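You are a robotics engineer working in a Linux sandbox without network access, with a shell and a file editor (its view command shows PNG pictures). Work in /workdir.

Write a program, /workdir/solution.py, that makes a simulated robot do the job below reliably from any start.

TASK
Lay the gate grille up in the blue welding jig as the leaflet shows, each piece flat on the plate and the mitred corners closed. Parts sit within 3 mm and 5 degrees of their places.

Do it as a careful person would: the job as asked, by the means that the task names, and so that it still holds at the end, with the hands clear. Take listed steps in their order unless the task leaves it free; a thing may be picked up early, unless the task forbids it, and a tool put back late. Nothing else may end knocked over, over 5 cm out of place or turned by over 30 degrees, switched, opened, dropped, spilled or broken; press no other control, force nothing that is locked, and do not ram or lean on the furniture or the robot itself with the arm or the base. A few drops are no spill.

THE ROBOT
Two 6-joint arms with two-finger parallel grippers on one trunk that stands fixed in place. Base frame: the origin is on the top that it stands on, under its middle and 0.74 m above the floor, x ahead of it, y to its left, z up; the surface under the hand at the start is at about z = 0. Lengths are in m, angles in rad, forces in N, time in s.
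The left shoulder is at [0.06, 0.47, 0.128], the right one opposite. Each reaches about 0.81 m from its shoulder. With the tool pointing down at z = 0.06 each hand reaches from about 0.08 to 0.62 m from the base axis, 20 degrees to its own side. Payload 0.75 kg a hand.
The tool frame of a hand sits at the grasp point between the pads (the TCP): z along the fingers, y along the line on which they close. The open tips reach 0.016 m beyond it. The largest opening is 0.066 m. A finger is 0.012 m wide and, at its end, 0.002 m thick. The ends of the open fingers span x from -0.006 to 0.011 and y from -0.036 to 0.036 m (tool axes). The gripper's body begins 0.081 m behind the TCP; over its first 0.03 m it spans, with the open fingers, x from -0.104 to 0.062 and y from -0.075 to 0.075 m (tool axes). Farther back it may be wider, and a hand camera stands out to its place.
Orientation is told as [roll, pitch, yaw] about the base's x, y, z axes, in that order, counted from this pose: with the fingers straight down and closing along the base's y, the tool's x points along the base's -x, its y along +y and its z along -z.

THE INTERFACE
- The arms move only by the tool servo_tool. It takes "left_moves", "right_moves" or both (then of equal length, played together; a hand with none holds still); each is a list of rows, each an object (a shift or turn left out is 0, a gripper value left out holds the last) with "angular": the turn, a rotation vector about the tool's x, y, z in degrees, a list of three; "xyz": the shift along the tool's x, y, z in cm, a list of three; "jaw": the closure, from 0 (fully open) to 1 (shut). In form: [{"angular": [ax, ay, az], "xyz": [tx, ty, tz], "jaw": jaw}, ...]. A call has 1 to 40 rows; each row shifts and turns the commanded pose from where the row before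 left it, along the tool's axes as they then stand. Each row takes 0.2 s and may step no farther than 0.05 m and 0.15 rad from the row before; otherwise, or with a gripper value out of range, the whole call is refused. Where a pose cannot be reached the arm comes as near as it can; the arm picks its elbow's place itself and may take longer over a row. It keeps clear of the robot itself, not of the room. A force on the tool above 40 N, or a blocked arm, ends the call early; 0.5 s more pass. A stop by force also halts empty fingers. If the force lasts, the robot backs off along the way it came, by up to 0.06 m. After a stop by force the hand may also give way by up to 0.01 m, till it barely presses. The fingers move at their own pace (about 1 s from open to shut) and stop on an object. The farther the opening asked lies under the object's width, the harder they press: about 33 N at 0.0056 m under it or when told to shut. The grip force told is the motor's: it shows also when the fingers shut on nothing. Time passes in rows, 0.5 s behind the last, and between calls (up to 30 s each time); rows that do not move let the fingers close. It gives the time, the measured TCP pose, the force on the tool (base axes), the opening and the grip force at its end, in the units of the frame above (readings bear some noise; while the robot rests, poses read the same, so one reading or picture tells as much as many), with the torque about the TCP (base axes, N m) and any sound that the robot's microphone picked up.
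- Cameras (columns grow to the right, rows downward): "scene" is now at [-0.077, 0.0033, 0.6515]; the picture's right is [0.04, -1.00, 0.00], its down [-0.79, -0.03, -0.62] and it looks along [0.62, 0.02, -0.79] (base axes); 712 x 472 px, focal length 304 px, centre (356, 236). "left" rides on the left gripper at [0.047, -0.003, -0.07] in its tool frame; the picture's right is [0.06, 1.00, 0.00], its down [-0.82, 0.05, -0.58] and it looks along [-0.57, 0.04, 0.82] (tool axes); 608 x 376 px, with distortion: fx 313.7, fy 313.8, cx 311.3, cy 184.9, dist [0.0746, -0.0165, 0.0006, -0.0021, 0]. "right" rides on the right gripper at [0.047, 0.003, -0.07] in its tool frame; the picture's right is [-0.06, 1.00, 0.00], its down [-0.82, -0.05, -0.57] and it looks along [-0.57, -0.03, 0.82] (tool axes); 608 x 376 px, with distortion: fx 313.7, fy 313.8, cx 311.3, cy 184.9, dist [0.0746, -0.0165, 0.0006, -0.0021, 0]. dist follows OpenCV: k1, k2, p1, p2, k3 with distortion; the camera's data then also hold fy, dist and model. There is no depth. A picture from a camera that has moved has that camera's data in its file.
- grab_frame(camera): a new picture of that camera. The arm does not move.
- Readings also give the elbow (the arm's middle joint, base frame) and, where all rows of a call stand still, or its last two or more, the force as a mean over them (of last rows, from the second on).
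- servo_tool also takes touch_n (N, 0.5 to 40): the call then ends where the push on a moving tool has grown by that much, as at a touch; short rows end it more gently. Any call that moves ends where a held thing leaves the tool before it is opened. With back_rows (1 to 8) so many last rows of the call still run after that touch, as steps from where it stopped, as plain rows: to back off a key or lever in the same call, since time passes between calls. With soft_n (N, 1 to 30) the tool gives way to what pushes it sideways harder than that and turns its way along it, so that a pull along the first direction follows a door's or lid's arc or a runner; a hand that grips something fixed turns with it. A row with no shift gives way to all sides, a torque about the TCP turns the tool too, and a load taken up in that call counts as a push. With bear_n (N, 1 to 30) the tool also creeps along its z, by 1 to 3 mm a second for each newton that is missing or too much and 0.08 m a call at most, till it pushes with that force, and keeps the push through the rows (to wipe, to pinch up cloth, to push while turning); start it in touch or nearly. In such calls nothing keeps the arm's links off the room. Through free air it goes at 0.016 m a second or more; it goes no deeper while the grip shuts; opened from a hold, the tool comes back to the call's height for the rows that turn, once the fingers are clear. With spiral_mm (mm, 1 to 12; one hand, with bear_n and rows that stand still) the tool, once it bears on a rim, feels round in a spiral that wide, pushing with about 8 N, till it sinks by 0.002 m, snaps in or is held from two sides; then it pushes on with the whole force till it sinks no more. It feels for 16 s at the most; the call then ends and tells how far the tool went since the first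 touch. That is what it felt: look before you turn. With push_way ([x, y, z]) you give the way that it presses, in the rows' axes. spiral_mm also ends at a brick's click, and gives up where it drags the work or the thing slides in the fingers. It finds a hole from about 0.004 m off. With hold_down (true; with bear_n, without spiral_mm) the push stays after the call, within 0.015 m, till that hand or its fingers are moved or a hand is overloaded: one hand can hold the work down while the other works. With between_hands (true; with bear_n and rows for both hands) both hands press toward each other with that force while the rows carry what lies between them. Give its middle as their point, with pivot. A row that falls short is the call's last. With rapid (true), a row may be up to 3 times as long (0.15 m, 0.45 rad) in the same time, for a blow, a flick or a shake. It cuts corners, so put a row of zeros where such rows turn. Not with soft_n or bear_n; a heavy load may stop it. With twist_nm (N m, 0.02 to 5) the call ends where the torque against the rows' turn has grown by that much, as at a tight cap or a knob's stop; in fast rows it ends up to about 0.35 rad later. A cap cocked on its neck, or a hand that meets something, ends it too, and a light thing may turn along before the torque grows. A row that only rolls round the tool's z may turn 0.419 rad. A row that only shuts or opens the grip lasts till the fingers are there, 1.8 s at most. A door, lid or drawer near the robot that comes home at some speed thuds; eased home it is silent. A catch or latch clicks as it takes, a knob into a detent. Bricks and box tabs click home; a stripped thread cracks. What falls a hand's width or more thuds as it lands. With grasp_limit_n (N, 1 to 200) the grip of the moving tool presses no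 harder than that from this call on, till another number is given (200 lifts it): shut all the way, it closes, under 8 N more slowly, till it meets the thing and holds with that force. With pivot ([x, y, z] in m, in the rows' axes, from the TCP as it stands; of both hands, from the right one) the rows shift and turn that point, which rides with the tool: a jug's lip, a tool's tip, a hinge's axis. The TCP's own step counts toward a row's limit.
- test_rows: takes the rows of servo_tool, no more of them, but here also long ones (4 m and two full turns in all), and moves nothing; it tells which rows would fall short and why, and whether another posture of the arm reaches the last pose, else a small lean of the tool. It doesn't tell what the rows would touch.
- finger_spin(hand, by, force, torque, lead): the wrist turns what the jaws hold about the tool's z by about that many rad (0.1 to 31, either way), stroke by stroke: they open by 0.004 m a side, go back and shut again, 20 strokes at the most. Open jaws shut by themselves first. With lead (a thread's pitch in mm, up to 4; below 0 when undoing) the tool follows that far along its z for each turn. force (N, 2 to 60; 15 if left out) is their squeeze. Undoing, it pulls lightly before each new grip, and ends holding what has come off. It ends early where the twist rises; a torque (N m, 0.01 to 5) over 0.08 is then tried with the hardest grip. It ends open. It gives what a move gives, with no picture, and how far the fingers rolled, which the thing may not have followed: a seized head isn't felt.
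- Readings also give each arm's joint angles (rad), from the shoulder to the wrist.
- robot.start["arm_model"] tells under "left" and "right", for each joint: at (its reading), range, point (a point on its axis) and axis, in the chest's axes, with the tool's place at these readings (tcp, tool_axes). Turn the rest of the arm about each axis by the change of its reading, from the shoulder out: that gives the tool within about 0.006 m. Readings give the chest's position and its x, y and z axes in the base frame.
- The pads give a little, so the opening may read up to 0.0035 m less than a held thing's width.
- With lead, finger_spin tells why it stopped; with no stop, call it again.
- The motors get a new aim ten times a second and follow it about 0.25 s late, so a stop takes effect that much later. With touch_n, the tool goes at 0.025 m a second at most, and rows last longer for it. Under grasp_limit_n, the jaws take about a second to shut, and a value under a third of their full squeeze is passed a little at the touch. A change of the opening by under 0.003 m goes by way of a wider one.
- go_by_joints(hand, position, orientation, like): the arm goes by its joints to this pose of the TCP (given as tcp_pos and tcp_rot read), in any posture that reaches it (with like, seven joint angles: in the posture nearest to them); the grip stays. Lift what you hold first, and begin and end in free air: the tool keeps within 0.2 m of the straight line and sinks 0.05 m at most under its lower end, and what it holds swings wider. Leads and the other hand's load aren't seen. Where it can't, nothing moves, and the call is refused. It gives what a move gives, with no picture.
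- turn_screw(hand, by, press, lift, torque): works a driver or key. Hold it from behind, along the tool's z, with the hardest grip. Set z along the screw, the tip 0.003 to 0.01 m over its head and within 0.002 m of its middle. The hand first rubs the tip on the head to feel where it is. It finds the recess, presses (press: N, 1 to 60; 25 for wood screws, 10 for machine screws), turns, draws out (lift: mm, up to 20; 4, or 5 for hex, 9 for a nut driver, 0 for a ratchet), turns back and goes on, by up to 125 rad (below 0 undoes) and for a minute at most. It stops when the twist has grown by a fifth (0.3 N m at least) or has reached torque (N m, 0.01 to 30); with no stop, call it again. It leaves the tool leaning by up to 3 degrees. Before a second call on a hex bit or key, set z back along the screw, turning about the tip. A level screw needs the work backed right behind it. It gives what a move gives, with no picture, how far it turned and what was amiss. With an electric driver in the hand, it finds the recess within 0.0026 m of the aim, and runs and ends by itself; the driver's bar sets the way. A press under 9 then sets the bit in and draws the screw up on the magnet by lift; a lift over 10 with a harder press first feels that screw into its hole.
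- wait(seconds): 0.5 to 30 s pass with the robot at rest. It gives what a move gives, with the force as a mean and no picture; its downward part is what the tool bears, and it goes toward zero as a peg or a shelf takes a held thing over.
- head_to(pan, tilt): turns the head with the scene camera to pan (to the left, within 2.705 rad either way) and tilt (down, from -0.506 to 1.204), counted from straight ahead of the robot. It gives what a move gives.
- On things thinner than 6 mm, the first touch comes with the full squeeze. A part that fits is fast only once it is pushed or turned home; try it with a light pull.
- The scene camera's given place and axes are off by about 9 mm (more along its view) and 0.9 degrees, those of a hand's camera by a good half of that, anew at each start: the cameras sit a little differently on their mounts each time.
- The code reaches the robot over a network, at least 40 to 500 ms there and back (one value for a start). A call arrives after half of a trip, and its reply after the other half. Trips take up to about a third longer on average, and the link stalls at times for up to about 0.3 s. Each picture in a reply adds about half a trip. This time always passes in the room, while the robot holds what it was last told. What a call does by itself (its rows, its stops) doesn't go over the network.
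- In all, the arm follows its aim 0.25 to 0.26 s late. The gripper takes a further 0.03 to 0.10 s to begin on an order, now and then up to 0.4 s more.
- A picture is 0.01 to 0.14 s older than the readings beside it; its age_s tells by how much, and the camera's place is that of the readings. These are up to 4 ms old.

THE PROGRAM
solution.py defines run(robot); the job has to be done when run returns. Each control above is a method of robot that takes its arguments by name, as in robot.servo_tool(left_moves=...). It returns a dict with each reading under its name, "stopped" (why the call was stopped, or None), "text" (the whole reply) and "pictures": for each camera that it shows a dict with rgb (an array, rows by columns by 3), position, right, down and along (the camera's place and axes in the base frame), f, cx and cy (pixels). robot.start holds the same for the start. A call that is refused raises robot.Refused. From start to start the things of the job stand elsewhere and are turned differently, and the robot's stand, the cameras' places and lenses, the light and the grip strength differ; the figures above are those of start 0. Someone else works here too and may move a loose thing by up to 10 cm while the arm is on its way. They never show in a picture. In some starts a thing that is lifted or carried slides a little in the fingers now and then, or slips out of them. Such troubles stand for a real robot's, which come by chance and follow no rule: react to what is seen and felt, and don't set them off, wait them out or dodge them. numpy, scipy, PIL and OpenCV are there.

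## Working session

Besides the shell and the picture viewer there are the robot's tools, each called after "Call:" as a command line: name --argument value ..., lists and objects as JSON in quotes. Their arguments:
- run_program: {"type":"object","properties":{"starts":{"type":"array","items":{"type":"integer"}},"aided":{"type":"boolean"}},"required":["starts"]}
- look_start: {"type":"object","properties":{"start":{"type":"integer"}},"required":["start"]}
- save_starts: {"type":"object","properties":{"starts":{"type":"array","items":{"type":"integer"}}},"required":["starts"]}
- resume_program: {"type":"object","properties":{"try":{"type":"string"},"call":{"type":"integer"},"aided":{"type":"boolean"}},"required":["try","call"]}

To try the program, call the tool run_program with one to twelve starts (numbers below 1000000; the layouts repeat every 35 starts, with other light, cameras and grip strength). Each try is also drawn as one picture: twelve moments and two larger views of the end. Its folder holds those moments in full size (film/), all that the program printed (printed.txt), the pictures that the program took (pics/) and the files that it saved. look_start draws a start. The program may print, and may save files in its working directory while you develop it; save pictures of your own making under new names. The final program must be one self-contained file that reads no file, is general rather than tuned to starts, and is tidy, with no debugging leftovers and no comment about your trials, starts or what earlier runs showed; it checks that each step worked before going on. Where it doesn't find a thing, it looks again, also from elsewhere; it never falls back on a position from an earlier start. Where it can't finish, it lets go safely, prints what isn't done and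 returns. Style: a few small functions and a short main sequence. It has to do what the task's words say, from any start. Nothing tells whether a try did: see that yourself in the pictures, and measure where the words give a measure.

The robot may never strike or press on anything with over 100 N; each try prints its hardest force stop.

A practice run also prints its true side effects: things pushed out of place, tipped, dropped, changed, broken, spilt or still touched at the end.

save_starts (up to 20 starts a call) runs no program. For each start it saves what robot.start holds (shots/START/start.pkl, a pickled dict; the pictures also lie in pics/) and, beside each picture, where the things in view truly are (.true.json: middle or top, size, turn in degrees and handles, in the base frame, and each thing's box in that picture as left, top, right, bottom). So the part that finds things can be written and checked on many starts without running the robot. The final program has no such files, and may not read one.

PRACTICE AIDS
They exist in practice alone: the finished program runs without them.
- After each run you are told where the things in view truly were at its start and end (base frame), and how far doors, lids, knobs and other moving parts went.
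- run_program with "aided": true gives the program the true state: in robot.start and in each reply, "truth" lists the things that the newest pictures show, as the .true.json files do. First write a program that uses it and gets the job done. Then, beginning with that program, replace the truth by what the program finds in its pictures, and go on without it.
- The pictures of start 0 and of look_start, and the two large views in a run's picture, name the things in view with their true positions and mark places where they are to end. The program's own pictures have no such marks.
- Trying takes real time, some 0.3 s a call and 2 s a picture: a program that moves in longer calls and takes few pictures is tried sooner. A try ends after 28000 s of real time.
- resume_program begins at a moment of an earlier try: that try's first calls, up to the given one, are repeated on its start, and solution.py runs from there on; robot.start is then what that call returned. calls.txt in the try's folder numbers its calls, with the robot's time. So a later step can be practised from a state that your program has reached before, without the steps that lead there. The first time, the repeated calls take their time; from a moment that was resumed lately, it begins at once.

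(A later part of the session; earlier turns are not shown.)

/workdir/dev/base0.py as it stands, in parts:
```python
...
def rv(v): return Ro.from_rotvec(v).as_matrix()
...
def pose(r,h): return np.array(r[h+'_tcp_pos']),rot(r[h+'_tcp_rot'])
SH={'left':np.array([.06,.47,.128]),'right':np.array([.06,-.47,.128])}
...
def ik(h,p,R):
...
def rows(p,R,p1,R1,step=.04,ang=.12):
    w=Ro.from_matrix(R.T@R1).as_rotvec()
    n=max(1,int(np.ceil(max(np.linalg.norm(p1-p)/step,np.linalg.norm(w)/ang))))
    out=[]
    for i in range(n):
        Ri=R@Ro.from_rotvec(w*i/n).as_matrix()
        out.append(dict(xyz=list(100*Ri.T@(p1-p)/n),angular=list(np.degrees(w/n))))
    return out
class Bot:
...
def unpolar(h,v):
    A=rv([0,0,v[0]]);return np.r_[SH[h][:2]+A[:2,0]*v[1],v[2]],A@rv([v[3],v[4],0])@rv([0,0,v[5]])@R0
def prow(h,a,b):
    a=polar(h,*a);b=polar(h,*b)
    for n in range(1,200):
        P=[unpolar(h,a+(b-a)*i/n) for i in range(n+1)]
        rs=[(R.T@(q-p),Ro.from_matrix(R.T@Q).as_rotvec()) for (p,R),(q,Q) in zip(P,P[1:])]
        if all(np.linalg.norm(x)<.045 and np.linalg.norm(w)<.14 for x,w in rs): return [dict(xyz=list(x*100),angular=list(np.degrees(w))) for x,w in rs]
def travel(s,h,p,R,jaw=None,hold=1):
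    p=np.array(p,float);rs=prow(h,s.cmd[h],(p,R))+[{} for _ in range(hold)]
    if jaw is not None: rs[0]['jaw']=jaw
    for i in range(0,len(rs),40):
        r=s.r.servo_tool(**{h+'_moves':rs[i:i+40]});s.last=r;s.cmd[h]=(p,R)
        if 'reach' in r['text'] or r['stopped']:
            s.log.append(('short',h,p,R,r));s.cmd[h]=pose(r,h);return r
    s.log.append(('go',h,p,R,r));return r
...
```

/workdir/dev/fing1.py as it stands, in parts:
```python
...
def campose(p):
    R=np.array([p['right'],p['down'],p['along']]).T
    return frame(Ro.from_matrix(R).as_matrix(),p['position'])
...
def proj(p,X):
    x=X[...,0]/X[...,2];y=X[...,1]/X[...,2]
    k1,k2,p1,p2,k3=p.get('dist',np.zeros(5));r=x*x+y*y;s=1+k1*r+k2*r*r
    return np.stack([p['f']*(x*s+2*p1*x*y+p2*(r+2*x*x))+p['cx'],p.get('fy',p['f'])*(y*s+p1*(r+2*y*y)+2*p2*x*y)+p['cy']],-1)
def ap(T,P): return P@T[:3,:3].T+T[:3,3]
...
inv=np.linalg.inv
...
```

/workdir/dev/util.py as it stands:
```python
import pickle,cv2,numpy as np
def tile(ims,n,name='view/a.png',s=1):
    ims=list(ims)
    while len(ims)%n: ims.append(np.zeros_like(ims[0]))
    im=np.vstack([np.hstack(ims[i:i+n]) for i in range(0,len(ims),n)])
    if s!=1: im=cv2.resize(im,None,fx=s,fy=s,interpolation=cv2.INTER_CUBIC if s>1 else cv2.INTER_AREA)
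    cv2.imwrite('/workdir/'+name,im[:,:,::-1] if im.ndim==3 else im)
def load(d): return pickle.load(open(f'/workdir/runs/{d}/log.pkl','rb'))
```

View /workdir/view/a.png

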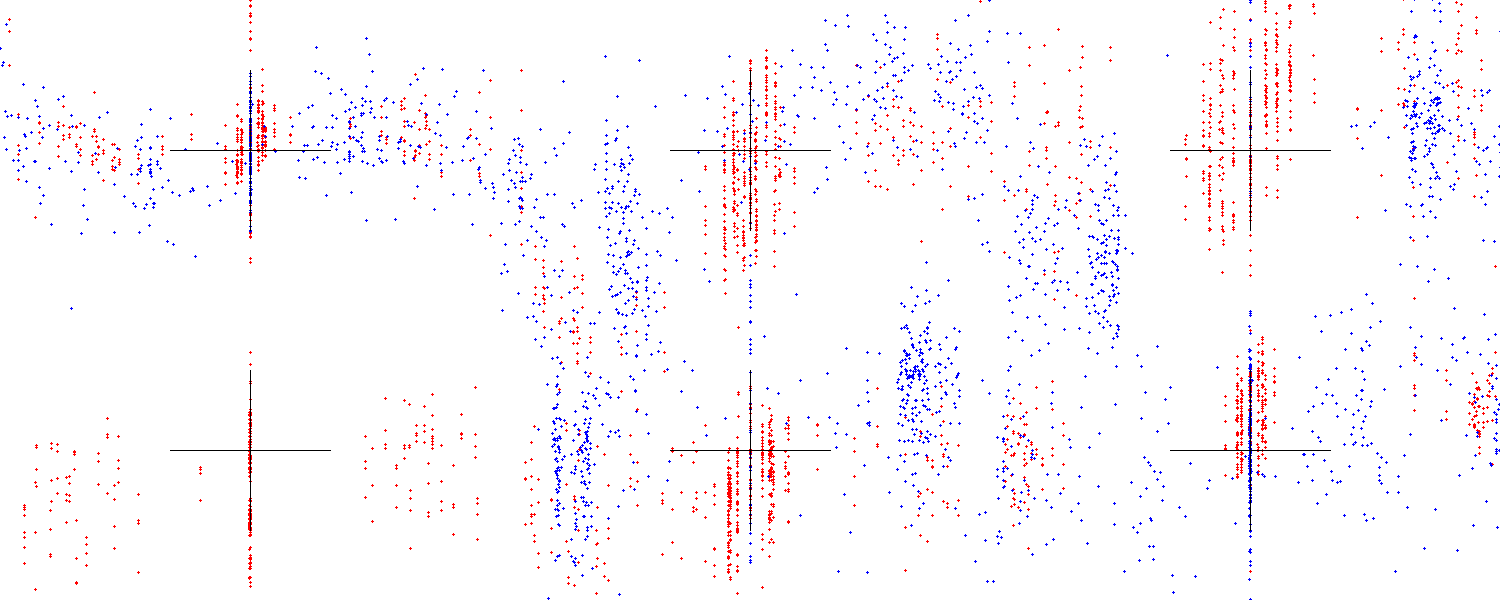

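```bash
cd /workdir; cat >> dev/base0.py <<'E'
def chain(h,q):
    az=q[0];A=rv([0,0,az]);U=A@rv([0,q[1]+.196,0]);F=A@rv([0,q[1]+q[2],0]);G=F@rv([0,0,q[3]]);W=G@rv([0,q[4],0]);S=SH[h];E=S+.3058*U[:,2];P=E+.3*F[:,2]
    return np.array([A[:,2],A[:,1],A[:,1],F[:,2],G[:,1],W[:,2]]),np.array([S,S,E,P,P,P])
def jac(h,p,R):
    ax,pt=chain(h,ik(h,p,R));return np.c_[np.cross(ax,p-pt),ax].T
E
cat dev/base0.py - > solution.py <<'E'
def run(robot):
    np.set_printoptions(precision=1)
    out=open('out.txt','w');P=lambda *a:print(*a,file=out,flush=True)
    b=Bot(robot);rng=np.random.default_rng(1)
    park={h:unpolar(h,[sg*1.1,.28,.28,0,0,0]) for h,sg in(('right',-1),('left',1))}
    b.travel('left',*unpolar('left',[0,.25,.1,0,0,0]))
    for az in(0,-.5,-1.2):
      for z in(.025,.06):
        for spin,tilt in((0,0),(.8,0),(1.57,0),(1.57,-.15),(1.57,-.5),(2.3,0),(3,0),(0,-.3)):
            lo,hi=.08,.2
            for i in range(5):
                m=(lo+hi)/2;a=unpolar('left',[az,.25,z,0,tilt,spin]);rs=prow('left',b.cmd['left'],a)+prow('left',a,unpolar('left',[az,m,z,0,tilt,spin]))
                r=robot.test_rows(left_moves=rs)
                if 'short by' in r['text']: lo=m;bad=r
                else: hi=m;good=r
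            P(az,z,spin,tilt,round(hi,3))
        if az: break
    P({k:v for k,v in bad.items() if k!='truth'},{k:v for k,v in good.items() if k!='truth'})
    h='right'
    def row(R,v): return dict(xyz=list(100*R.T@v[:3]),angular=list(np.degrees(R.T@v[3:])))
    def err(p,R):
        q,Q=pose(b.last,h);return np.r_[p-q,Ro.from_matrix(R@Q.T).as_rotvec()]
    for name,amps,hold in(('none',[],0),('fast8',np.linspace(2,.5,8),0),('fast14',np.linspace(2.2,.6,14),0),('slow6',np.linspace(1.5,.5,6),1),('fast8big',np.linspace(3,.8,8),0)):
        E=[]
        for k in range(6):
            p,R=unpolar(h,[.1*k,[.25,.55,.4][k%3],.1,0,0,rng.normal(0,.5)])
            b.cmd[h]=pose(b.last,h);b.travel(h,p,R);es=[err(p,R)]
            w=jac(h,p,R)@np.array([4,-10,8,5,5,5])*.001
            for it in range(3):
                a=np.diff(np.r_[0,np.array(amps)*(-1)**np.arange(len(amps)),0])
                rs=[row(R,err(p,R))]+[x for d in a for x in[row(R,w*d)]+[{}]*hold]
                b.last=robot.servo_tool(right_moves=rs);es.append(err(p,R))
            p=p-[0,0,.025];b.last=robot.servo_tool(right_moves=[row(R,err(p,R)/5)]*5);es.append(err(p,R))
            E.append(es)
        E=np.array(E)*1000;P(name);P(np.sqrt((E**2).mean(0)));P('desc',E[:3,-1].ravel())
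E
```

```text
(no output)
```

Call:
run_program --starts '[70,105]'

```text
start 70: the program crashed; ended at 76 s after 168 calls; force stops 1, the hardest at 69 N; side effects: none; picture: runs/007_start70/film.png
truly, at the start (base frame, m): blue welding jig middle [0.335, 0.01, 0.012], turned -90.0 degrees; grille ring middle [0.198, -0.385, 0.01], turned 157.0 degrees; grille ring middle [0.265, -0.24, 0.025], turned -74.0 degrees; grille ring middle [0.378, -0.183, 0.025], turned -70.0 degrees; grille ring middle [0.492, -0.382, 0.01], turned -131.0 degrees; grille diamond middle [0.28, -0.461, 0.01], turned -8.0 degrees; grille diamond middle [0.355, -0.407, 0.025], turned 136.0 degrees; grille bar middle [0.163, -0.253, 0.008], turned 104.0 degrees; grille bar middle [0.401, -0.305, 0.023], turned 75.0 degrees; long mitred tube middle [0.163, 0.216, 0.01], turned 101.0 degrees; long mitred tube middle [0.302, 0.365, 0.025], turned 96.0 degrees; short mitred tube middle [0.495, 0.341, 0.01], turned 142.0 degrees; short mitred tube middle [0.37, 0.333, 0.025], turned -88.0 degrees; ring board middle [0.335, -0.285, 0.008], turned -90.0 degrees; leaflet middle [0.55, 0.01, 0.133], turned -90.0 degrees; tube board middle [0.327, 0.305, 0.008], turned -89.0 degrees
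truly, at the end (base frame, m): blue welding jig middle [0.335, 0.01, 0.012], turned -90.0 degrees; grille ring middle [0.198, -0.385, 0.01], turned 157.0 degrees; grille ring middle [0.265, -0.24, 0.025], turned -74.0 degrees; grille ring middle [0.378, -0.183, 0.025], turned -70.0 degrees; grille ring middle [0.492, -0.382, 0.01], turned -131.0 degrees; grille diamond middle [0.28, -0.461, 0.01], turned -8.0 degrees; grille diamond middle [0.355, -0.407, 0.025], turned 136.0 degrees; grille bar middle [0.163, -0.253, 0.008], turned 104.0 degrees; grille bar middle [0.401, -0.305, 0.023], turned 75.0 degrees; long mitred tube middle [0.163, 0.216, 0.01], turned 101.0 degrees; long mitred tube middle [0.302, 0.365, 0.025], turned 96.0 degrees; short mitred tube middle [0.495, 0.341, 0.01], turned 142.0 degrees; short mitred tube middle [0.37, 0.333, 0.025], turned -88.0 degrees; tube board middle [0.327, 0.305, 0.008], turned -89.0 degrees; ring board middle [0.335, -0.285, 0.008], turned -90.0 degrees; leaflet middle [0.55, 0.01, 0.133], turned -90.0 degrees
Traceback (most recent call last):
  File "solution.py", line 100, in run
    b.last=robot.servo_tool(right_moves=rs);es.append(err(p,R))
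           ~~~~~~~~~~~~~~~~^^^^^^^^^^^^^^^^
Refused: row 1 steps farther than a row can; nothing moved

start 105: the program crashed; ended at 26 s after 168 calls; force stops 1, the hardest at 72 N; side effects: none; picture: runs/007_start105/film.png
truly, at the start (base frame, m): blue welding jig middle [0.335, 0.01, 0.012], turned -90.0 degrees; grille ring middle [0.198, -0.385, 0.01], turned 157.0 degrees; grille ring middle [0.265, -0.24, 0.025], turned -74.0 degrees; grille ring middle [0.378, -0.183, 0.025], turned -70.0 degrees; grille ring middle [0.492, -0.382, 0.01], turned -131.0 degrees; grille diamond middle [0.28, -0.461, 0.01], turned -8.0 degrees; grille diamond middle [0.355, -0.407, 0.025], turned 136.0 degrees; grille bar middle [0.163, -0.253, 0.008], turned 104.0 degrees; grille bar middle [0.401, -0.305, 0.023], turned 75.0 degrees; long mitred tube middle [0.163, 0.216, 0.01], turned 101.0 degrees; long mitred tube middle [0.302, 0.365, 0.025], turned 96.0 degrees; short mitred tube middle [0.495, 0.341, 0.01], turned 142.0 degrees; short mitred tube middle [0.37, 0.333, 0.025], turned -88.0 degrees; ring board middle [0.335, -0.285, 0.008], turned -90.0 degrees; leaflet middle [0.55, 0.01, 0.133], turned -90.0 degrees; tube board middle [0.327, 0.305, 0.008], turned -89.0 degrees
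truly, at the end (base frame, m): blue welding jig middle [0.335, 0.01, 0.012], turned -90.0 degrees; grille ring middle [0.198, -0.385, 0.01], turned 157.0 degrees; grille ring middle [0.265, -0.24, 0.025], turned -74.0 degrees; grille ring middle [0.378, -0.183, 0.025], turned -70.0 degrees; grille ring middle [0.492, -0.382, 0.01], turned -131.0 degrees; grille diamond middle [0.28, -0.461, 0.01], turned -8.0 degrees; grille diamond middle [0.355, -0.407, 0.025], turned 136.0 degrees; grille bar middle [0.163, -0.253, 0.008], turned 104.0 degrees; grille bar middle [0.401, -0.305, 0.023], turned 75.0 degrees; long mitred tube middle [0.163, 0.216, 0.01], turned 101.0 degrees; long mitred tube middle [0.302, 0.365, 0.025], turned 96.0 degrees; short mitred tube middle [0.495, 0.341, 0.01], turned 142.0 degrees; short mitred tube middle [0.37, 0.333, 0.025], turned -88.0 degrees; tube board middle [0.327, 0.305, 0.008], turned -89.0 degrees; ring board middle [0.335, -0.285, 0.008], turned -90.0 degrees
Traceback (most recent call last):
  File "solution.py", line 100, in run
    b.last=robot.servo_tool(right_moves=rs);es.append(err(p,R))
           ~~~~~~~~~~~~~~~~^^^^^^^^^^^^^^^^
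Refused: row 1 steps farther than a row can; nothing moved
```

```bash
cd /workdir; cat runs/007_start70/out.txt; tail -35 runs/007_start105/out.txt
```

```text
0 0.025 0 0 0.136
0 0.025 0.8 0 0.17
0 0.025 1.57 0 0.166
0 0.025 1.57 -0.15 0.189
0 0.025 1.57 -0.5 0.2
0 0.025 2.3 0 0.17
0 0.025 3 0 0.148
0 0.025 0 -0.3 0.185
0 0.06 0 0 0.125
0 0.06 0.8 0 0.159
0 0.06 1.57 0 0.159
0 0.06 1.57 -0.15 0.166
0 0.06 1.57 -0.5 0.189
0 0.06 2.3 0 0.155
0 0.06 3 0 0.133
0 0.06 0 -0.3 0.133
-0.5 0.025 0 0 0.133
-0.5 0.025 0.8 0 0.17
-0.5 0.025 1.57 0 0.174
-0.5 0.025 1.57 -0.15 0.181
-0.5 0.025 1.57 -0.5 0.2
-0.5 0.025 2.3 0 0.174
-0.5 0.025 3 0 0.148
-0.5 0.025 0 -0.3 0.193
-1.2 0.025 0 0 0.133
-1.2 0.025 0.8 0 0.166
-1.2 0.025 1.57 0 0.166
-1.2 0.025 1.57 -0.15 0.181
-1.2 0.025 1.57 -0.5 0.2
-1.2 0.025 2.3 0 0.159
-1.2 0.025 3 0 0.148
-1.2 0.025 0 -0.3 0.181
{'stopped': None, 'text': "left hand would fall short: row 11 (row 11: the arm would meet the robot's body; short by 0.005 m and 0.0 rad; no clear posture reaches the last pose from here; it does with the tool turned by [0.105, 0.227, -0.052] rad about the base axes)", 'left hand would fall short': "row 11 (row 11: the arm would meet the robot's body; short by 0.005 m and 0.0 rad; no clear posture reaches the last pose from here; it does with the tool turned by [0.105, 0.227, -0.052] rad about the base axes)", 'pictures': {}} {'stopped': None, 'text': 'every row is in reach', 'every row is in reach': '', 'pictures': {}}
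0 0.025 0 0 0.136
0 0.025 0.8 0 0.17
0 0.025 1.57 0 0.17
0 0.025 1.57 -0.15 0.193
0 0.025 1.57 -0.5 0.2
0 0.025 2.3 0 0.17
0 0.025 3 0 0.148
0 0.025 0 -0.3 0.189
0 0.06 0 0 0.125
0 0.06 0.8 0 0.159
0 0.06 1.57 0 0.163
0 0.06 1.57 -0.15 0.17
0 0.06 1.57 -0.5 0.189
0 0.06 2.3 0 0.155
0 0.06 3 0 0.133
0 0.06 0 -0.3 0.136
-0.5 0.025 0 0 0.133
-0.5 0.025 0.8 0 0.17
-0.5 0.025 1.57 0 0.174
-0.5 0.025 1.57 -0.15 0.181
-0.5 0.025 1.57 -0.5 0.2
-0.5 0.025 2.3 0 0.174
-0.5 0.025 3 0 0.148
-0.5 0.025 0 -0.3 0.193
-1.2 0.025 0 0 0.133
-1.2 0.025 0.8 0 0.166
-1.2 0.025 1.57 0 0.166
-1.2 0.025 1.57 -0.15 0.181
-1.2 0.025 1.57 -0.5 0.2
-1.2 0.025 2.3 0 0.159
-1.2 0.025 3 0 0.148
-1.2 0.025 0 -0.3 0.181
{'stopped': None, 'text': "left hand would fall short: row 11 (row 11: the arm would meet the robot's body; short by 0.005 m and 0.0 rad; no clear posture reaches the last pose from here; it does with the tool turned by [0.105, 0.227, -0.052] rad about the base axes)", 'left hand would fall short': "row 11 (row 11: the arm would meet the robot's body; short by 0.005 m and 0.0 rad; no clear posture reaches the last pose from here; it does with the tool turned by [0.105, 0.227, -0.052] rad about the base axes)", 'pictures': {}} {'stopped': None, 'text': 'every row is in reach', 'every row is in reach': '', 'pictures': {}}
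```

View /workdir/runs/007_start105/film.png

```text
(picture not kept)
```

```bash
cd /workdir; tail -9 runs/007_start105/calls.txt
```

```text
159 16.4 s test_rows
160 16.5 s test_rows
161 16.6 s test_rows
162 19.0 s servo_tool
163 20.0 s servo_tool
164 20.9 s servo_tool
165 21.9 s servo_tool
166 23.5 s servo_tool
167 25.9 s servo_tool
```

```bash
cd /workdir/dev; cat > rect0.py <<'E'
from fing1 import *
ims=[]
for s in(49,50,55,36):
    p=[l[3] for l in load('006_start%d'%s) if l[0]=='pic' and l[2]=='survey'][0]
    x,y=np.meshgrid(np.arange(.8,-.1,-.002),np.arange(.8,-.8,-.002),indexing='ij')
    u=proj(p,ap(inv(campose(p)),np.stack([x,y,0*x],-1))).astype(np.float32)
    im=cv2.remap(p['rgb'],u[...,0],u[...,1],cv2.INTER_CUBIC)
    f=np.log(cv2.GaussianBlur(im.astype(np.float32),(0,0),1)+4);c=f[...,0]-f[...,2]
    c8=np.clip(c*200+60,0,255).astype(np.uint8);g=cv2.medianBlur(c8,51).astype(float)-c8
    for k in range(0,450,50): im[k,::4]=(255,0,0)
    for k in range(0,800,50): im[::4,k]=(255,0,0)
    ims+=[im,np.repeat(np.clip(128+g*2,0,255).astype(np.uint8)[...,None],3,2)]
tile(ims,2)
E
python3 rect0.py
```

```text
(no output)
```

View /workdir/view/a.png

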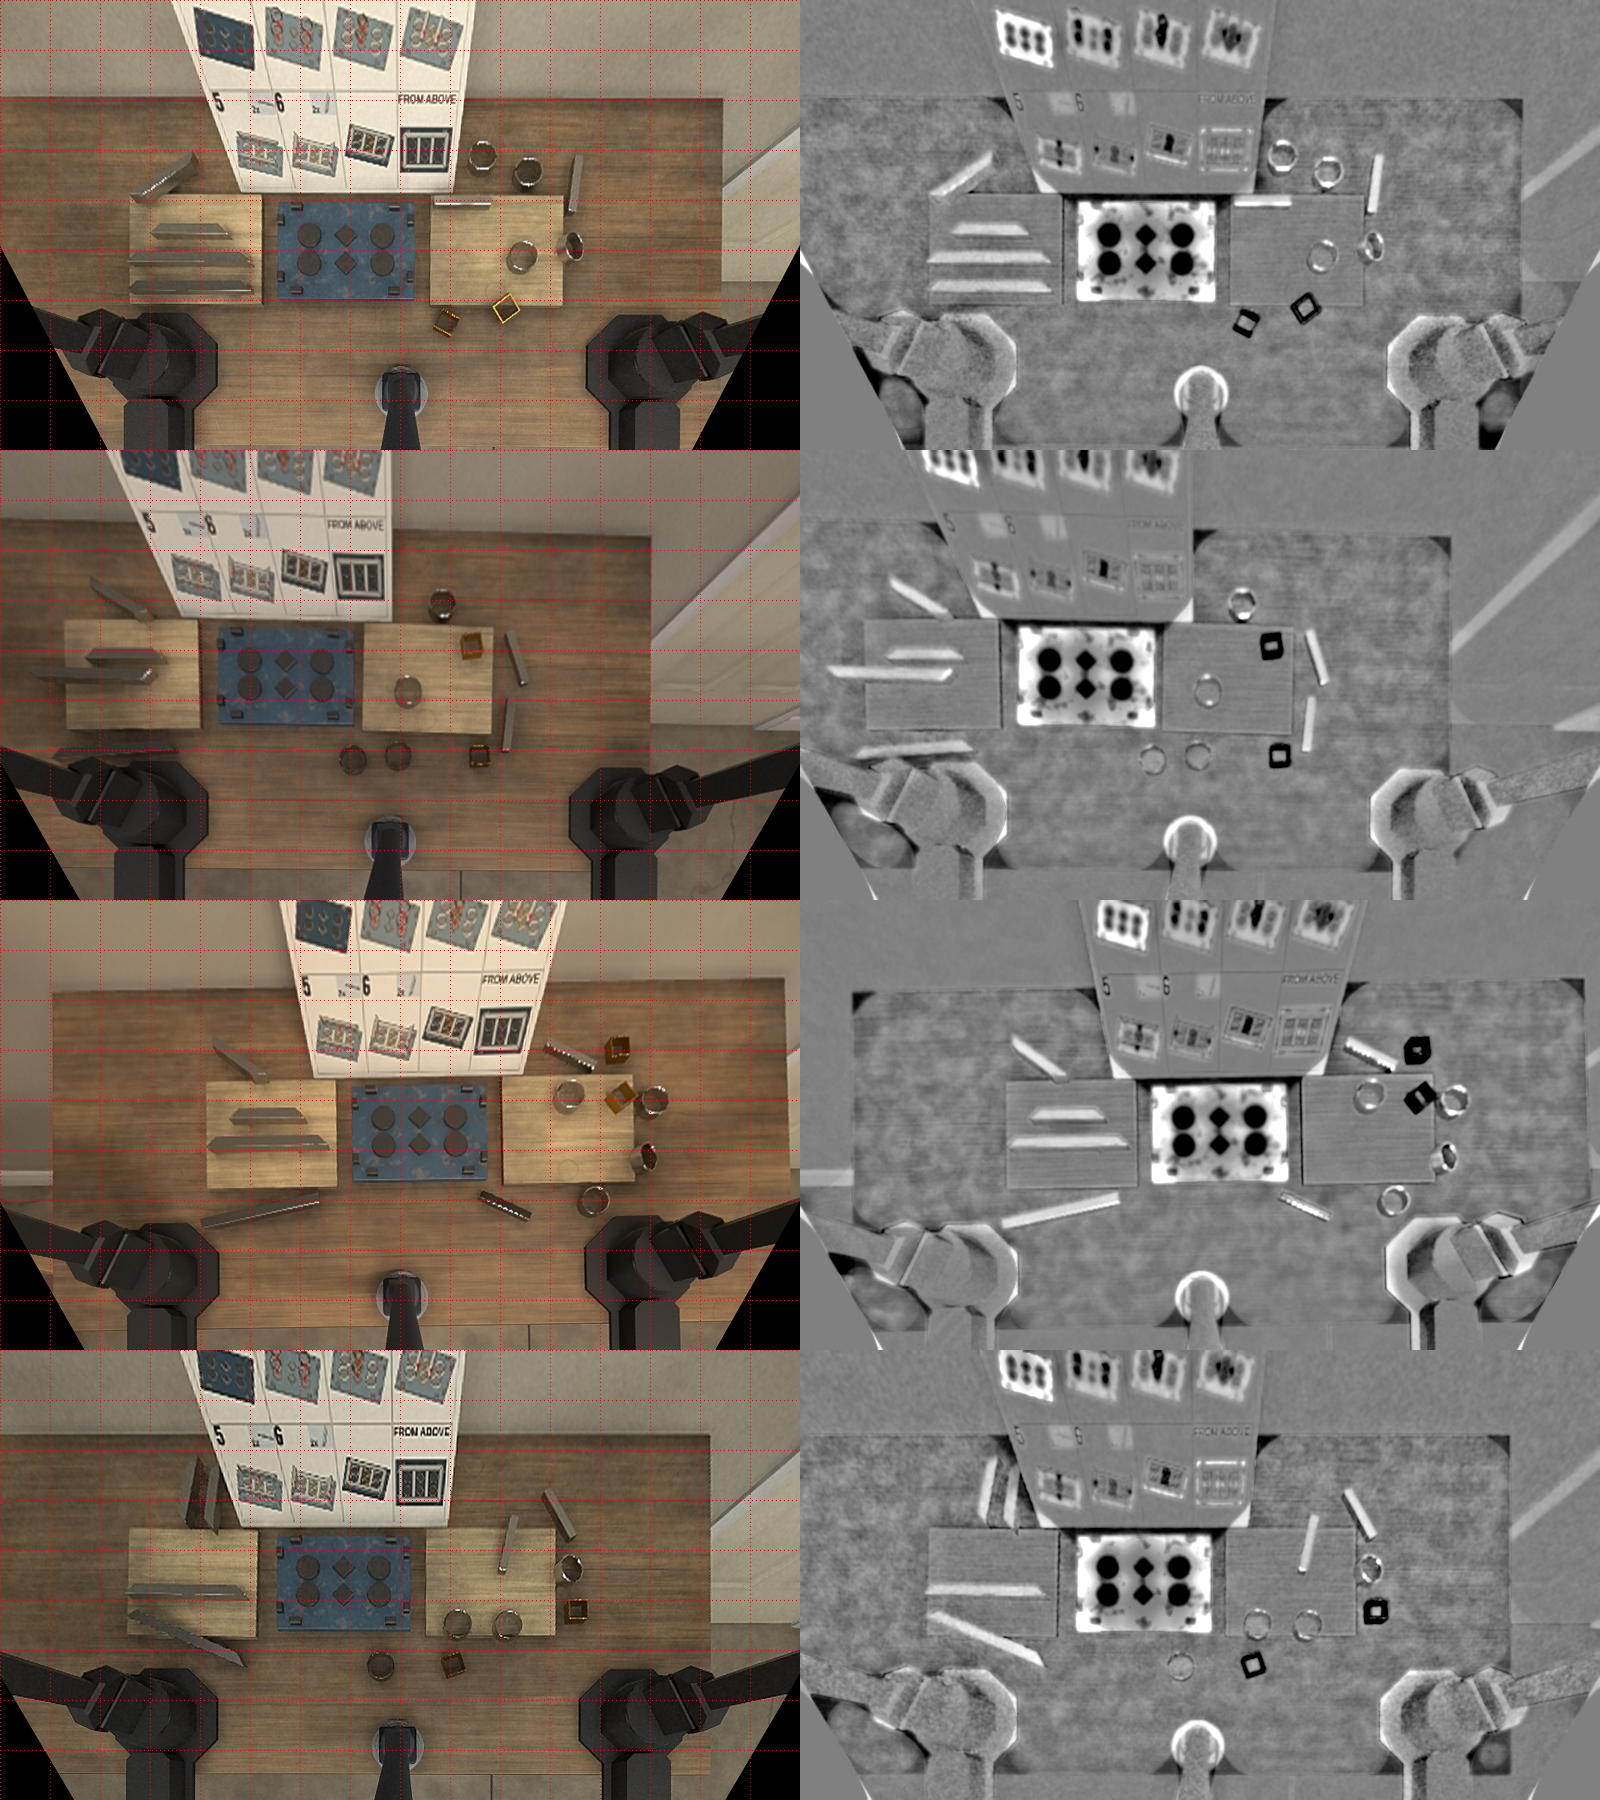

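```bash
cd /workdir; python3 - <<'E'
s=open('solution.py').read()
s=s.replace("for az in(0,-.5,-1.2):","for az in(-.5,):").replace("((0,0),(.8,0),(1.57,0),(1.57,-.15),(1.57,-.5),(2.3,0),(3,0),(0,-.3))","((0,.15),(.8,.15),(1.57,.1),(1.57,.2),(1.57,.3),(-1.57,.3),(1.57,.4),(0,.3))")
s=s.replace("    P({k:v for k,v in bad","    #").replace("[.1*k,[.25,.55,.4][k%3]","[.9+.05*k,[.25,.55,.4][k%3]")
open('solution.py','w').write(s)
E
```

```text
(no output)
```

Call:
run_program --starts '[70,105]' --aided true

```text
start 70: the program ran to its end; ended at 414 s after 191 calls; force stops 0; side effects: none; picture: runs/008_start70/film.png
truly, at the start (base frame, m): blue welding jig middle [0.335, 0.01, 0.012], turned -90.0 degrees; grille ring middle [0.198, -0.385, 0.01], turned 157.0 degrees; grille ring middle [0.265, -0.24, 0.025], turned -74.0 degrees; grille ring middle [0.378, -0.183, 0.025], turned -70.0 degrees; grille ring middle [0.492, -0.382, 0.01], turned -131.0 degrees; grille diamond middle [0.28, -0.461, 0.01], turned -8.0 degrees; grille diamond middle [0.355, -0.407, 0.025], turned 136.0 degrees; grille bar middle [0.163, -0.253, 0.008], turned 104.0 degrees; grille bar middle [0.401, -0.305, 0.023], turned 75.0 degrees; long mitred tube middle [0.163, 0.216, 0.01], turned 101.0 degrees; long mitred tube middle [0.302, 0.365, 0.025], turned 96.0 degrees; short mitred tube middle [0.495, 0.341, 0.01], turned 142.0 degrees; short mitred tube middle [0.37, 0.333, 0.025], turned -88.0 degrees; ring board middle [0.335, -0.285, 0.008], turned -90.0 degrees; leaflet middle [0.55, 0.01, 0.133], turned -90.0 degrees; tube board middle [0.327, 0.305, 0.008], turned -89.0 degrees
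truly, at the end (base frame, m): blue welding jig middle [0.335, 0.01, 0.012], turned -90.0 degrees; grille ring middle [0.198, -0.385, 0.01], turned 157.0 degrees; grille ring middle [0.265, -0.24, 0.025], turned -74.0 degrees; grille ring middle [0.378, -0.183, 0.025], turned -70.0 degrees; grille diamond middle [0.28, -0.461, 0.01], turned -8.0 degrees; grille diamond middle [0.355, -0.407, 0.025], turned 136.0 degrees; grille bar middle [0.163, -0.253, 0.008], turned 104.0 degrees; grille bar middle [0.401, -0.305, 0.023], turned 75.0 degrees; long mitred tube middle [0.163, 0.216, 0.01], turned 101.0 degrees; long mitred tube middle [0.302, 0.365, 0.025], turned 96.0 degrees; short mitred tube middle [0.495, 0.341, 0.01], turned 142.0 degrees; short mitred tube middle [0.37, 0.333, 0.025], turned -88.0 degrees; tube board middle [0.327, 0.305, 0.008], turned -89.0 degrees; ring board middle [0.335, -0.285, 0.008], turned -90.0 degrees; leaflet middle [0.55, 0.01, 0.133], turned -90.0 degrees

start 105: the program ran to its end; ended at 358 s after 191 calls; force stops 0; side effects: none; picture: runs/008_start105/film.png
truly, at the start (base frame, m): blue welding jig middle [0.335, 0.01, 0.012], turned -90.0 degrees; grille ring middle [0.198, -0.385, 0.01], turned 157.0 degrees; grille ring middle [0.265, -0.24, 0.025], turned -74.0 degrees; grille ring middle [0.378, -0.183, 0.025], turned -70.0 degrees; grille ring middle [0.492, -0.382, 0.01], turned -131.0 degrees; grille diamond middle [0.28, -0.461, 0.01], turned -8.0 degrees; grille diamond middle [0.355, -0.407, 0.025], turned 136.0 degrees; grille bar middle [0.163, -0.253, 0.008], turned 104.0 degrees; grille bar middle [0.401, -0.305, 0.023], turned 75.0 degrees; long mitred tube middle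 [0.163, 0.216, 0.01], turned 101.0 degrees; long mitred tube middle [0.302, 0.365, 0.025], turned 96.0 degrees; short mitred tube middle [0.495, 0.341, 0.01], turned 142.0 degrees; short mitred tube middle [0.37, 0.333, 0.025], turned -88.0 degrees; ring board middle [0.335, -0.285, 0.008], turned -90.0 degrees; leaflet middle [0.55, 0.01, 0.133], turned -90.0 degrees; tube board middle [0.327, 0.305, 0.008], turned -89.0 degrees
truly, at the end (base frame, m): blue welding jig middle [0.335, 0.01, 0.012], turned -90.0 degrees; grille ring middle [0.198, -0.385, 0.01], turned 157.0 degrees; grille ring middle [0.265, -0.24, 0.025], turned -74.0 degrees; grille ring middle [0.492, -0.382, 0.01], turned -131.0 degrees; grille diamond middle [0.28, -0.461, 0.01], turned -8.0 degrees; grille diamond middle [0.355, -0.407, 0.025], turned 136.0 degrees; grille bar middle [0.163, -0.253, 0.008], turned 104.0 degrees; long mitred tube middle [0.163, 0.216, 0.01], turned 101.0 degrees; long mitred tube middle [0.302, 0.365, 0.025], turned 96.0 degrees; short mitred tube middle [0.495, 0.341, 0.01], turned 142.0 degrees; short mitred tube middle [0.37, 0.333, 0.025], turned -88.0 degrees; tube board middle [0.327, 0.305, 0.008], turned -89.0 degrees; ring board middle [0.335, -0.285, 0.008], turned -90.0 degrees; leaflet middle [0.55, 0.01, 0.133], turned -90.0 degrees
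```

```bash
cd /workdir; paste runs/008_start70/out.txt runs/008_start105/out.txt | cut -c1-130
```

```text
-0.5 0.025 0 0.15 0.121	-0.5 0.025 0 0.15 0.121
-0.5 0.025 0.8 0.15 0.163	-0.5 0.025 0.8 0.15 0.163
-0.5 0.025 1.57 0.1 0.166	-0.5 0.025 1.57 0.1 0.166
-0.5 0.025 1.57 0.2 0.163	-0.5 0.025 1.57 0.2 0.163
-0.5 0.025 1.57 0.3 0.155	-0.5 0.025 1.57 0.3 0.159
-0.5 0.025 -1.57 0.3 0.159	-0.5 0.025 -1.57 0.3 0.159
-0.5 0.025 1.57 0.4 0.151	-0.5 0.025 1.57 0.4 0.151
-0.5 0.025 0 0.3 0.118	-0.5 0.025 0 0.3 0.118
none	none
[[ 0.3  1.8  5.   7.9  7.5  5.1]	[[ 1.2  2.2  5.1  8.7  4.9  8.5]
 [ 0.9  0.7  1.4  3.   3.9  1.7]	 [ 0.9  1.2  2.2  5.4  3.5  3.6]
 [ 0.6  1.   2.5  4.6  3.9  5.2]	 [ 0.9  1.   1.   2.4  2.5  4.8]
 [ 0.4  0.9  2.5  3.2  2.3  3. ]	 [ 0.9  1.1  3.   4.1  3.4  2.6]
 [ 1.2  1.9  5.3 11.   6.2  1.8]]	 [ 1.6  2.5  6.1 10.   4.1  1.5]]
desc [ -1.2  -1.5  -4.   -9.1   8.4  -2.2   0.3   1.5   0.2   9.8  -2.1  -2.2  -1.4  -1.   -9.5 -10.2   6.6   1.2]	desc [-1.6 -0.7
fast8	fast8
[[ 1.2  2.   6.6 13.2  7.2  4.9]	[[ 1.5  1.9  5.7  7.6  6.3  5.3]
 [ 1.5  2.5  2.   4.   4.5  4.8]	 [ 2.2  2.2  3.6  7.1  3.8  4.5]
 [ 0.5  0.9  3.7  7.1  2.7  2.2]	 [ 0.4  1.   3.8  5.6  3.1  2.5]
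 [ 0.7  0.8  2.5  4.4  2.3  1.8]	 [ 0.6  0.8  0.9  1.9  2.1  1.8]
 [ 0.9  1.9  5.6 10.7  5.3  2. ]]	 [ 1.2  2.1  5.8 10.8  7.1  1.8]]
desc [ -0.9  -1.9  -4.6 -12.1   4.7  -0.5  -0.2  -1.2  -7.7 -13.8   9.    3.6  -1.3  -2.2  -4.8  -7.6   5.3   2.3]	desc [ -1.2  -2
fast14	fast14
[[ 1.3  1.7  5.7  8.8  5.4  4.1]	[[ 1.7  1.8  5.9  8.5  6.9  6.4]
 [ 1.7  1.7  3.2  6.1  3.5  7.2]	 [ 1.7  2.5  2.2  5.2  4.5  6.7]
 [ 0.8  0.9  4.5  5.4  4.9  4.3]	 [ 0.9  0.5  4.9  4.5  3.9  2.7]
 [ 1.1  0.5  1.5  1.8  1.9  2.7]	 [ 0.6  1.   1.7  5.   2.4  1.8]
 [ 1.   1.6  6.4 10.   6.4  2.5]]	 [ 1.2  1.9  6.5 11.6  7.5  2.5]]
desc [ -1.3  -1.7  -3.3 -11.1   5.1   0.7   0.3  -2.2 -11.6 -12.2  10.3  -2.5  -1.5  -1.1  -5.5  -5.5   5.8   2.9]	desc [ -1.3  -0
slow6	slow6
[[ 1.4  1.4  5.1  8.5  6.9  3.6]	[[ 1.2  2.2  5.8  9.8  6.1  6.2]
 [ 2.   2.1  4.3  7.5  5.4  5.4]	 [ 1.6  2.1  3.3  5.2  2.9  6.3]
 [ 0.4  0.6  0.9  2.   1.3  2.1]	 [ 0.7  0.6  1.5  1.7  1.4  2.5]
 [ 0.4  0.7  0.9  3.4  3.   2.5]	 [ 0.9  0.6  1.5  3.1  3.5  2.4]
 [ 1.2  1.9  4.9 10.9  6.3  4.2]]	 [ 0.9  2.1  6.5 11.7  7.   1.8]]
desc [ -1.8  -2.6  -5.3 -13.9  10.6   4.    0.1  -1.   -2.1  -3.7   3.4  -0.6  -1.7  -2.9  -6.5 -14.3   9.1   0.1]	desc [ -1.   -1
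fast8big	fast8big
[[ 0.6  2.2  7.  11.3  5.5  7.8]	[[ 1.2  1.8  6.6 12.4  6.9  4.1]
 [ 0.8  2.   3.9  7.9  4.5  6.3]	 [ 1.2  2.   3.6  6.8  5.5  4.8]
 [ 1.   1.3  3.3  4.5  3.6  1.7]	 [ 1.   0.9  4.9  6.   3.9  2.5]
 [ 0.8  0.7  1.1  2.6  1.6  2.1]	 [ 1.   0.5  1.4  3.9  2.6  3.7]
 [ 0.8  1.9  6.9 11.7  6.1  1.8]]	 [ 1.   1.7  7.3 12.3  5.9  1.7]]
desc [ -0.8  -1.3  -4.5  -9.9   7.1  -0.6   0.1  -1.   -8.6 -10.    6.9  -1.5  -0.3  -0.4  -5.3  -6.8   2.7  -3.4]	desc [ -1.8  -1
```

```bash
cd /workdir; cat >> dev/base0.py <<'E'
def fk(h,q):
    A=rv([0,0,q[0]]);U=A@rv([0,q[1]+.196,0]);F=A@rv([0,q[1]+q[2],0]);R=F@Ro.from_euler('ZYZ',q[3:]).as_matrix()
    return SH[h]+.3058*U[:,2]+.3*F[:,2]+.2*R[:,2],R
E
cat dev/base0.py - > solution.py <<'E'
def run(robot):
    t0=time.time();b=Bot(robot);rng=np.random.default_rng(1)
    b.travel('left',*unpolar('left',[-.5,.3,.09,0,0,0]));b.travel('right',*unpolar('right',[1,.52,.09,0,0,0]))
    Q={h:ik(h,*b.cmd[h]) for h in SH};log=[]
    seq=[2]*12+[-2]*22+[2]*16+[0]*5+[-5]*10+[5]*10+[0]*2+[-15]*4+[15]*4+[-40,0,0,40,0,0]
    for k in range(len(seq)+50):
        d=np.array([1,-1,1,1,1,1])*seq[k]*.001 if k<len(seq) else rng.normal(0,.012,6)
        m={}
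        for h in SH:
            Q[h]=Q[h]+d;t=fk(h,Q[h]);m[h+'_moves']=rows(*b.cmd[h],*t,step=.05,ang=.15);b.cmd[h]=t
        r=robot.servo_tool(**m);log.append(({h:(Q[h],ik(h,*pose(r,h))) for h in SH},r))
    pickle.dump(log,open('log.pkl','wb'));print(time.time()-t0)
E
```

```text
(no output)
```

Call:
run_program --starts '[70]' --aided true

```text
start 70: the program ran to its end; ended at 160 s after 143 calls; force stops 0; side effects: none; picture: runs/009_start70/film.png
truly, at the start (base frame, m): blue welding jig middle [0.335, 0.01, 0.012], turned -90.0 degrees; grille ring middle [0.198, -0.385, 0.01], turned 157.0 degrees; grille ring middle [0.265, -0.24, 0.025], turned -74.0 degrees; grille ring middle [0.378, -0.183, 0.025], turned -70.0 degrees; grille ring middle [0.492, -0.382, 0.01], turned -131.0 degrees; grille diamond middle [0.28, -0.461, 0.01], turned -8.0 degrees; grille diamond middle [0.355, -0.407, 0.025], turned 136.0 degrees; grille bar middle [0.163, -0.253, 0.008], turned 104.0 degrees; grille bar middle [0.401, -0.305, 0.023], turned 75.0 degrees; long mitred tube middle [0.163, 0.216, 0.01], turned 101.0 degrees; long mitred tube middle [0.302, 0.365, 0.025], turned 96.0 degrees; short mitred tube middle [0.495, 0.341, 0.01], turned 142.0 degrees; short mitred tube middle [0.37, 0.333, 0.025], turned -88.0 degrees; ring board middle [0.335, -0.285, 0.008], turned -90.0 degrees; leaflet middle [0.55, 0.01, 0.133], turned -90.0 degrees; tube board middle [0.327, 0.305, 0.008], turned -89.0 degrees
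truly, at the end (base frame, m): blue welding jig middle [0.335, 0.01, 0.012], turned -90.0 degrees; grille ring middle [0.198, -0.385, 0.01], turned 157.0 degrees; grille ring middle [0.265, -0.24, 0.025], turned -74.0 degrees; grille ring middle [0.378, -0.183, 0.025], turned -70.0 degrees; grille ring middle [0.492, -0.382, 0.01], turned -131.0 degrees; grille diamond middle [0.28, -0.461, 0.01], turned -8.0 degrees; grille diamond middle [0.355, -0.407, 0.025], turned 136.0 degrees; grille bar middle [0.163, -0.253, 0.008], turned 104.0 degrees; grille bar middle [0.401, -0.305, 0.023], turned 75.0 degrees; long mitred tube middle [0.163, 0.216, 0.01], turned 101.0 degrees; long mitred tube middle [0.302, 0.365, 0.025], turned 96.0 degrees; short mitred tube middle [0.495, 0.341, 0.01], turned 142.0 degrees; short mitred tube middle [0.37, 0.333, 0.025], turned -88.0 degrees; tube board middle [0.327, 0.305, 0.008], turned -89.0 degrees; leaflet middle [0.55, 0.01, 0.133], turned -90.0 degrees; ring board middle [0.335, -0.285, 0.008], turned -90.0 degrees
122.76076531410217
```

```bash
cd /workdir/dev; cat > fr1.py <<'E'
from util import *
L=load('009_start70');W=np.full((1500,1800,3),255,np.uint8)
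for a,h in enumerate(('left','right')):
    C=np.array([l[0][h][0] for l in L]);M=np.array([l[0][h][1] for l in L])
    for j in range(6):
        y0=125+250*j;x=10+900*a+np.arange(len(C))*6
        for k in range(-2,3): cv2.line(W,(900*a,y0+50*k),(900*a+880,y0+50*k),(220,220,220))
        for v,c in(((C[:,j]-C[0,j])*1500,(0,160,0)),((C[:,j]-M[:,j])*5000,(255,0,0))):
            P=np.c_[x,y0-v].astype(np.int32);cv2.polylines(W,[P],False,c)
            for p in P: cv2.circle(W,tuple(p),2,c,-1)
tile([W],1)
E
python3 fr1.py
```

```text
(no output)
```

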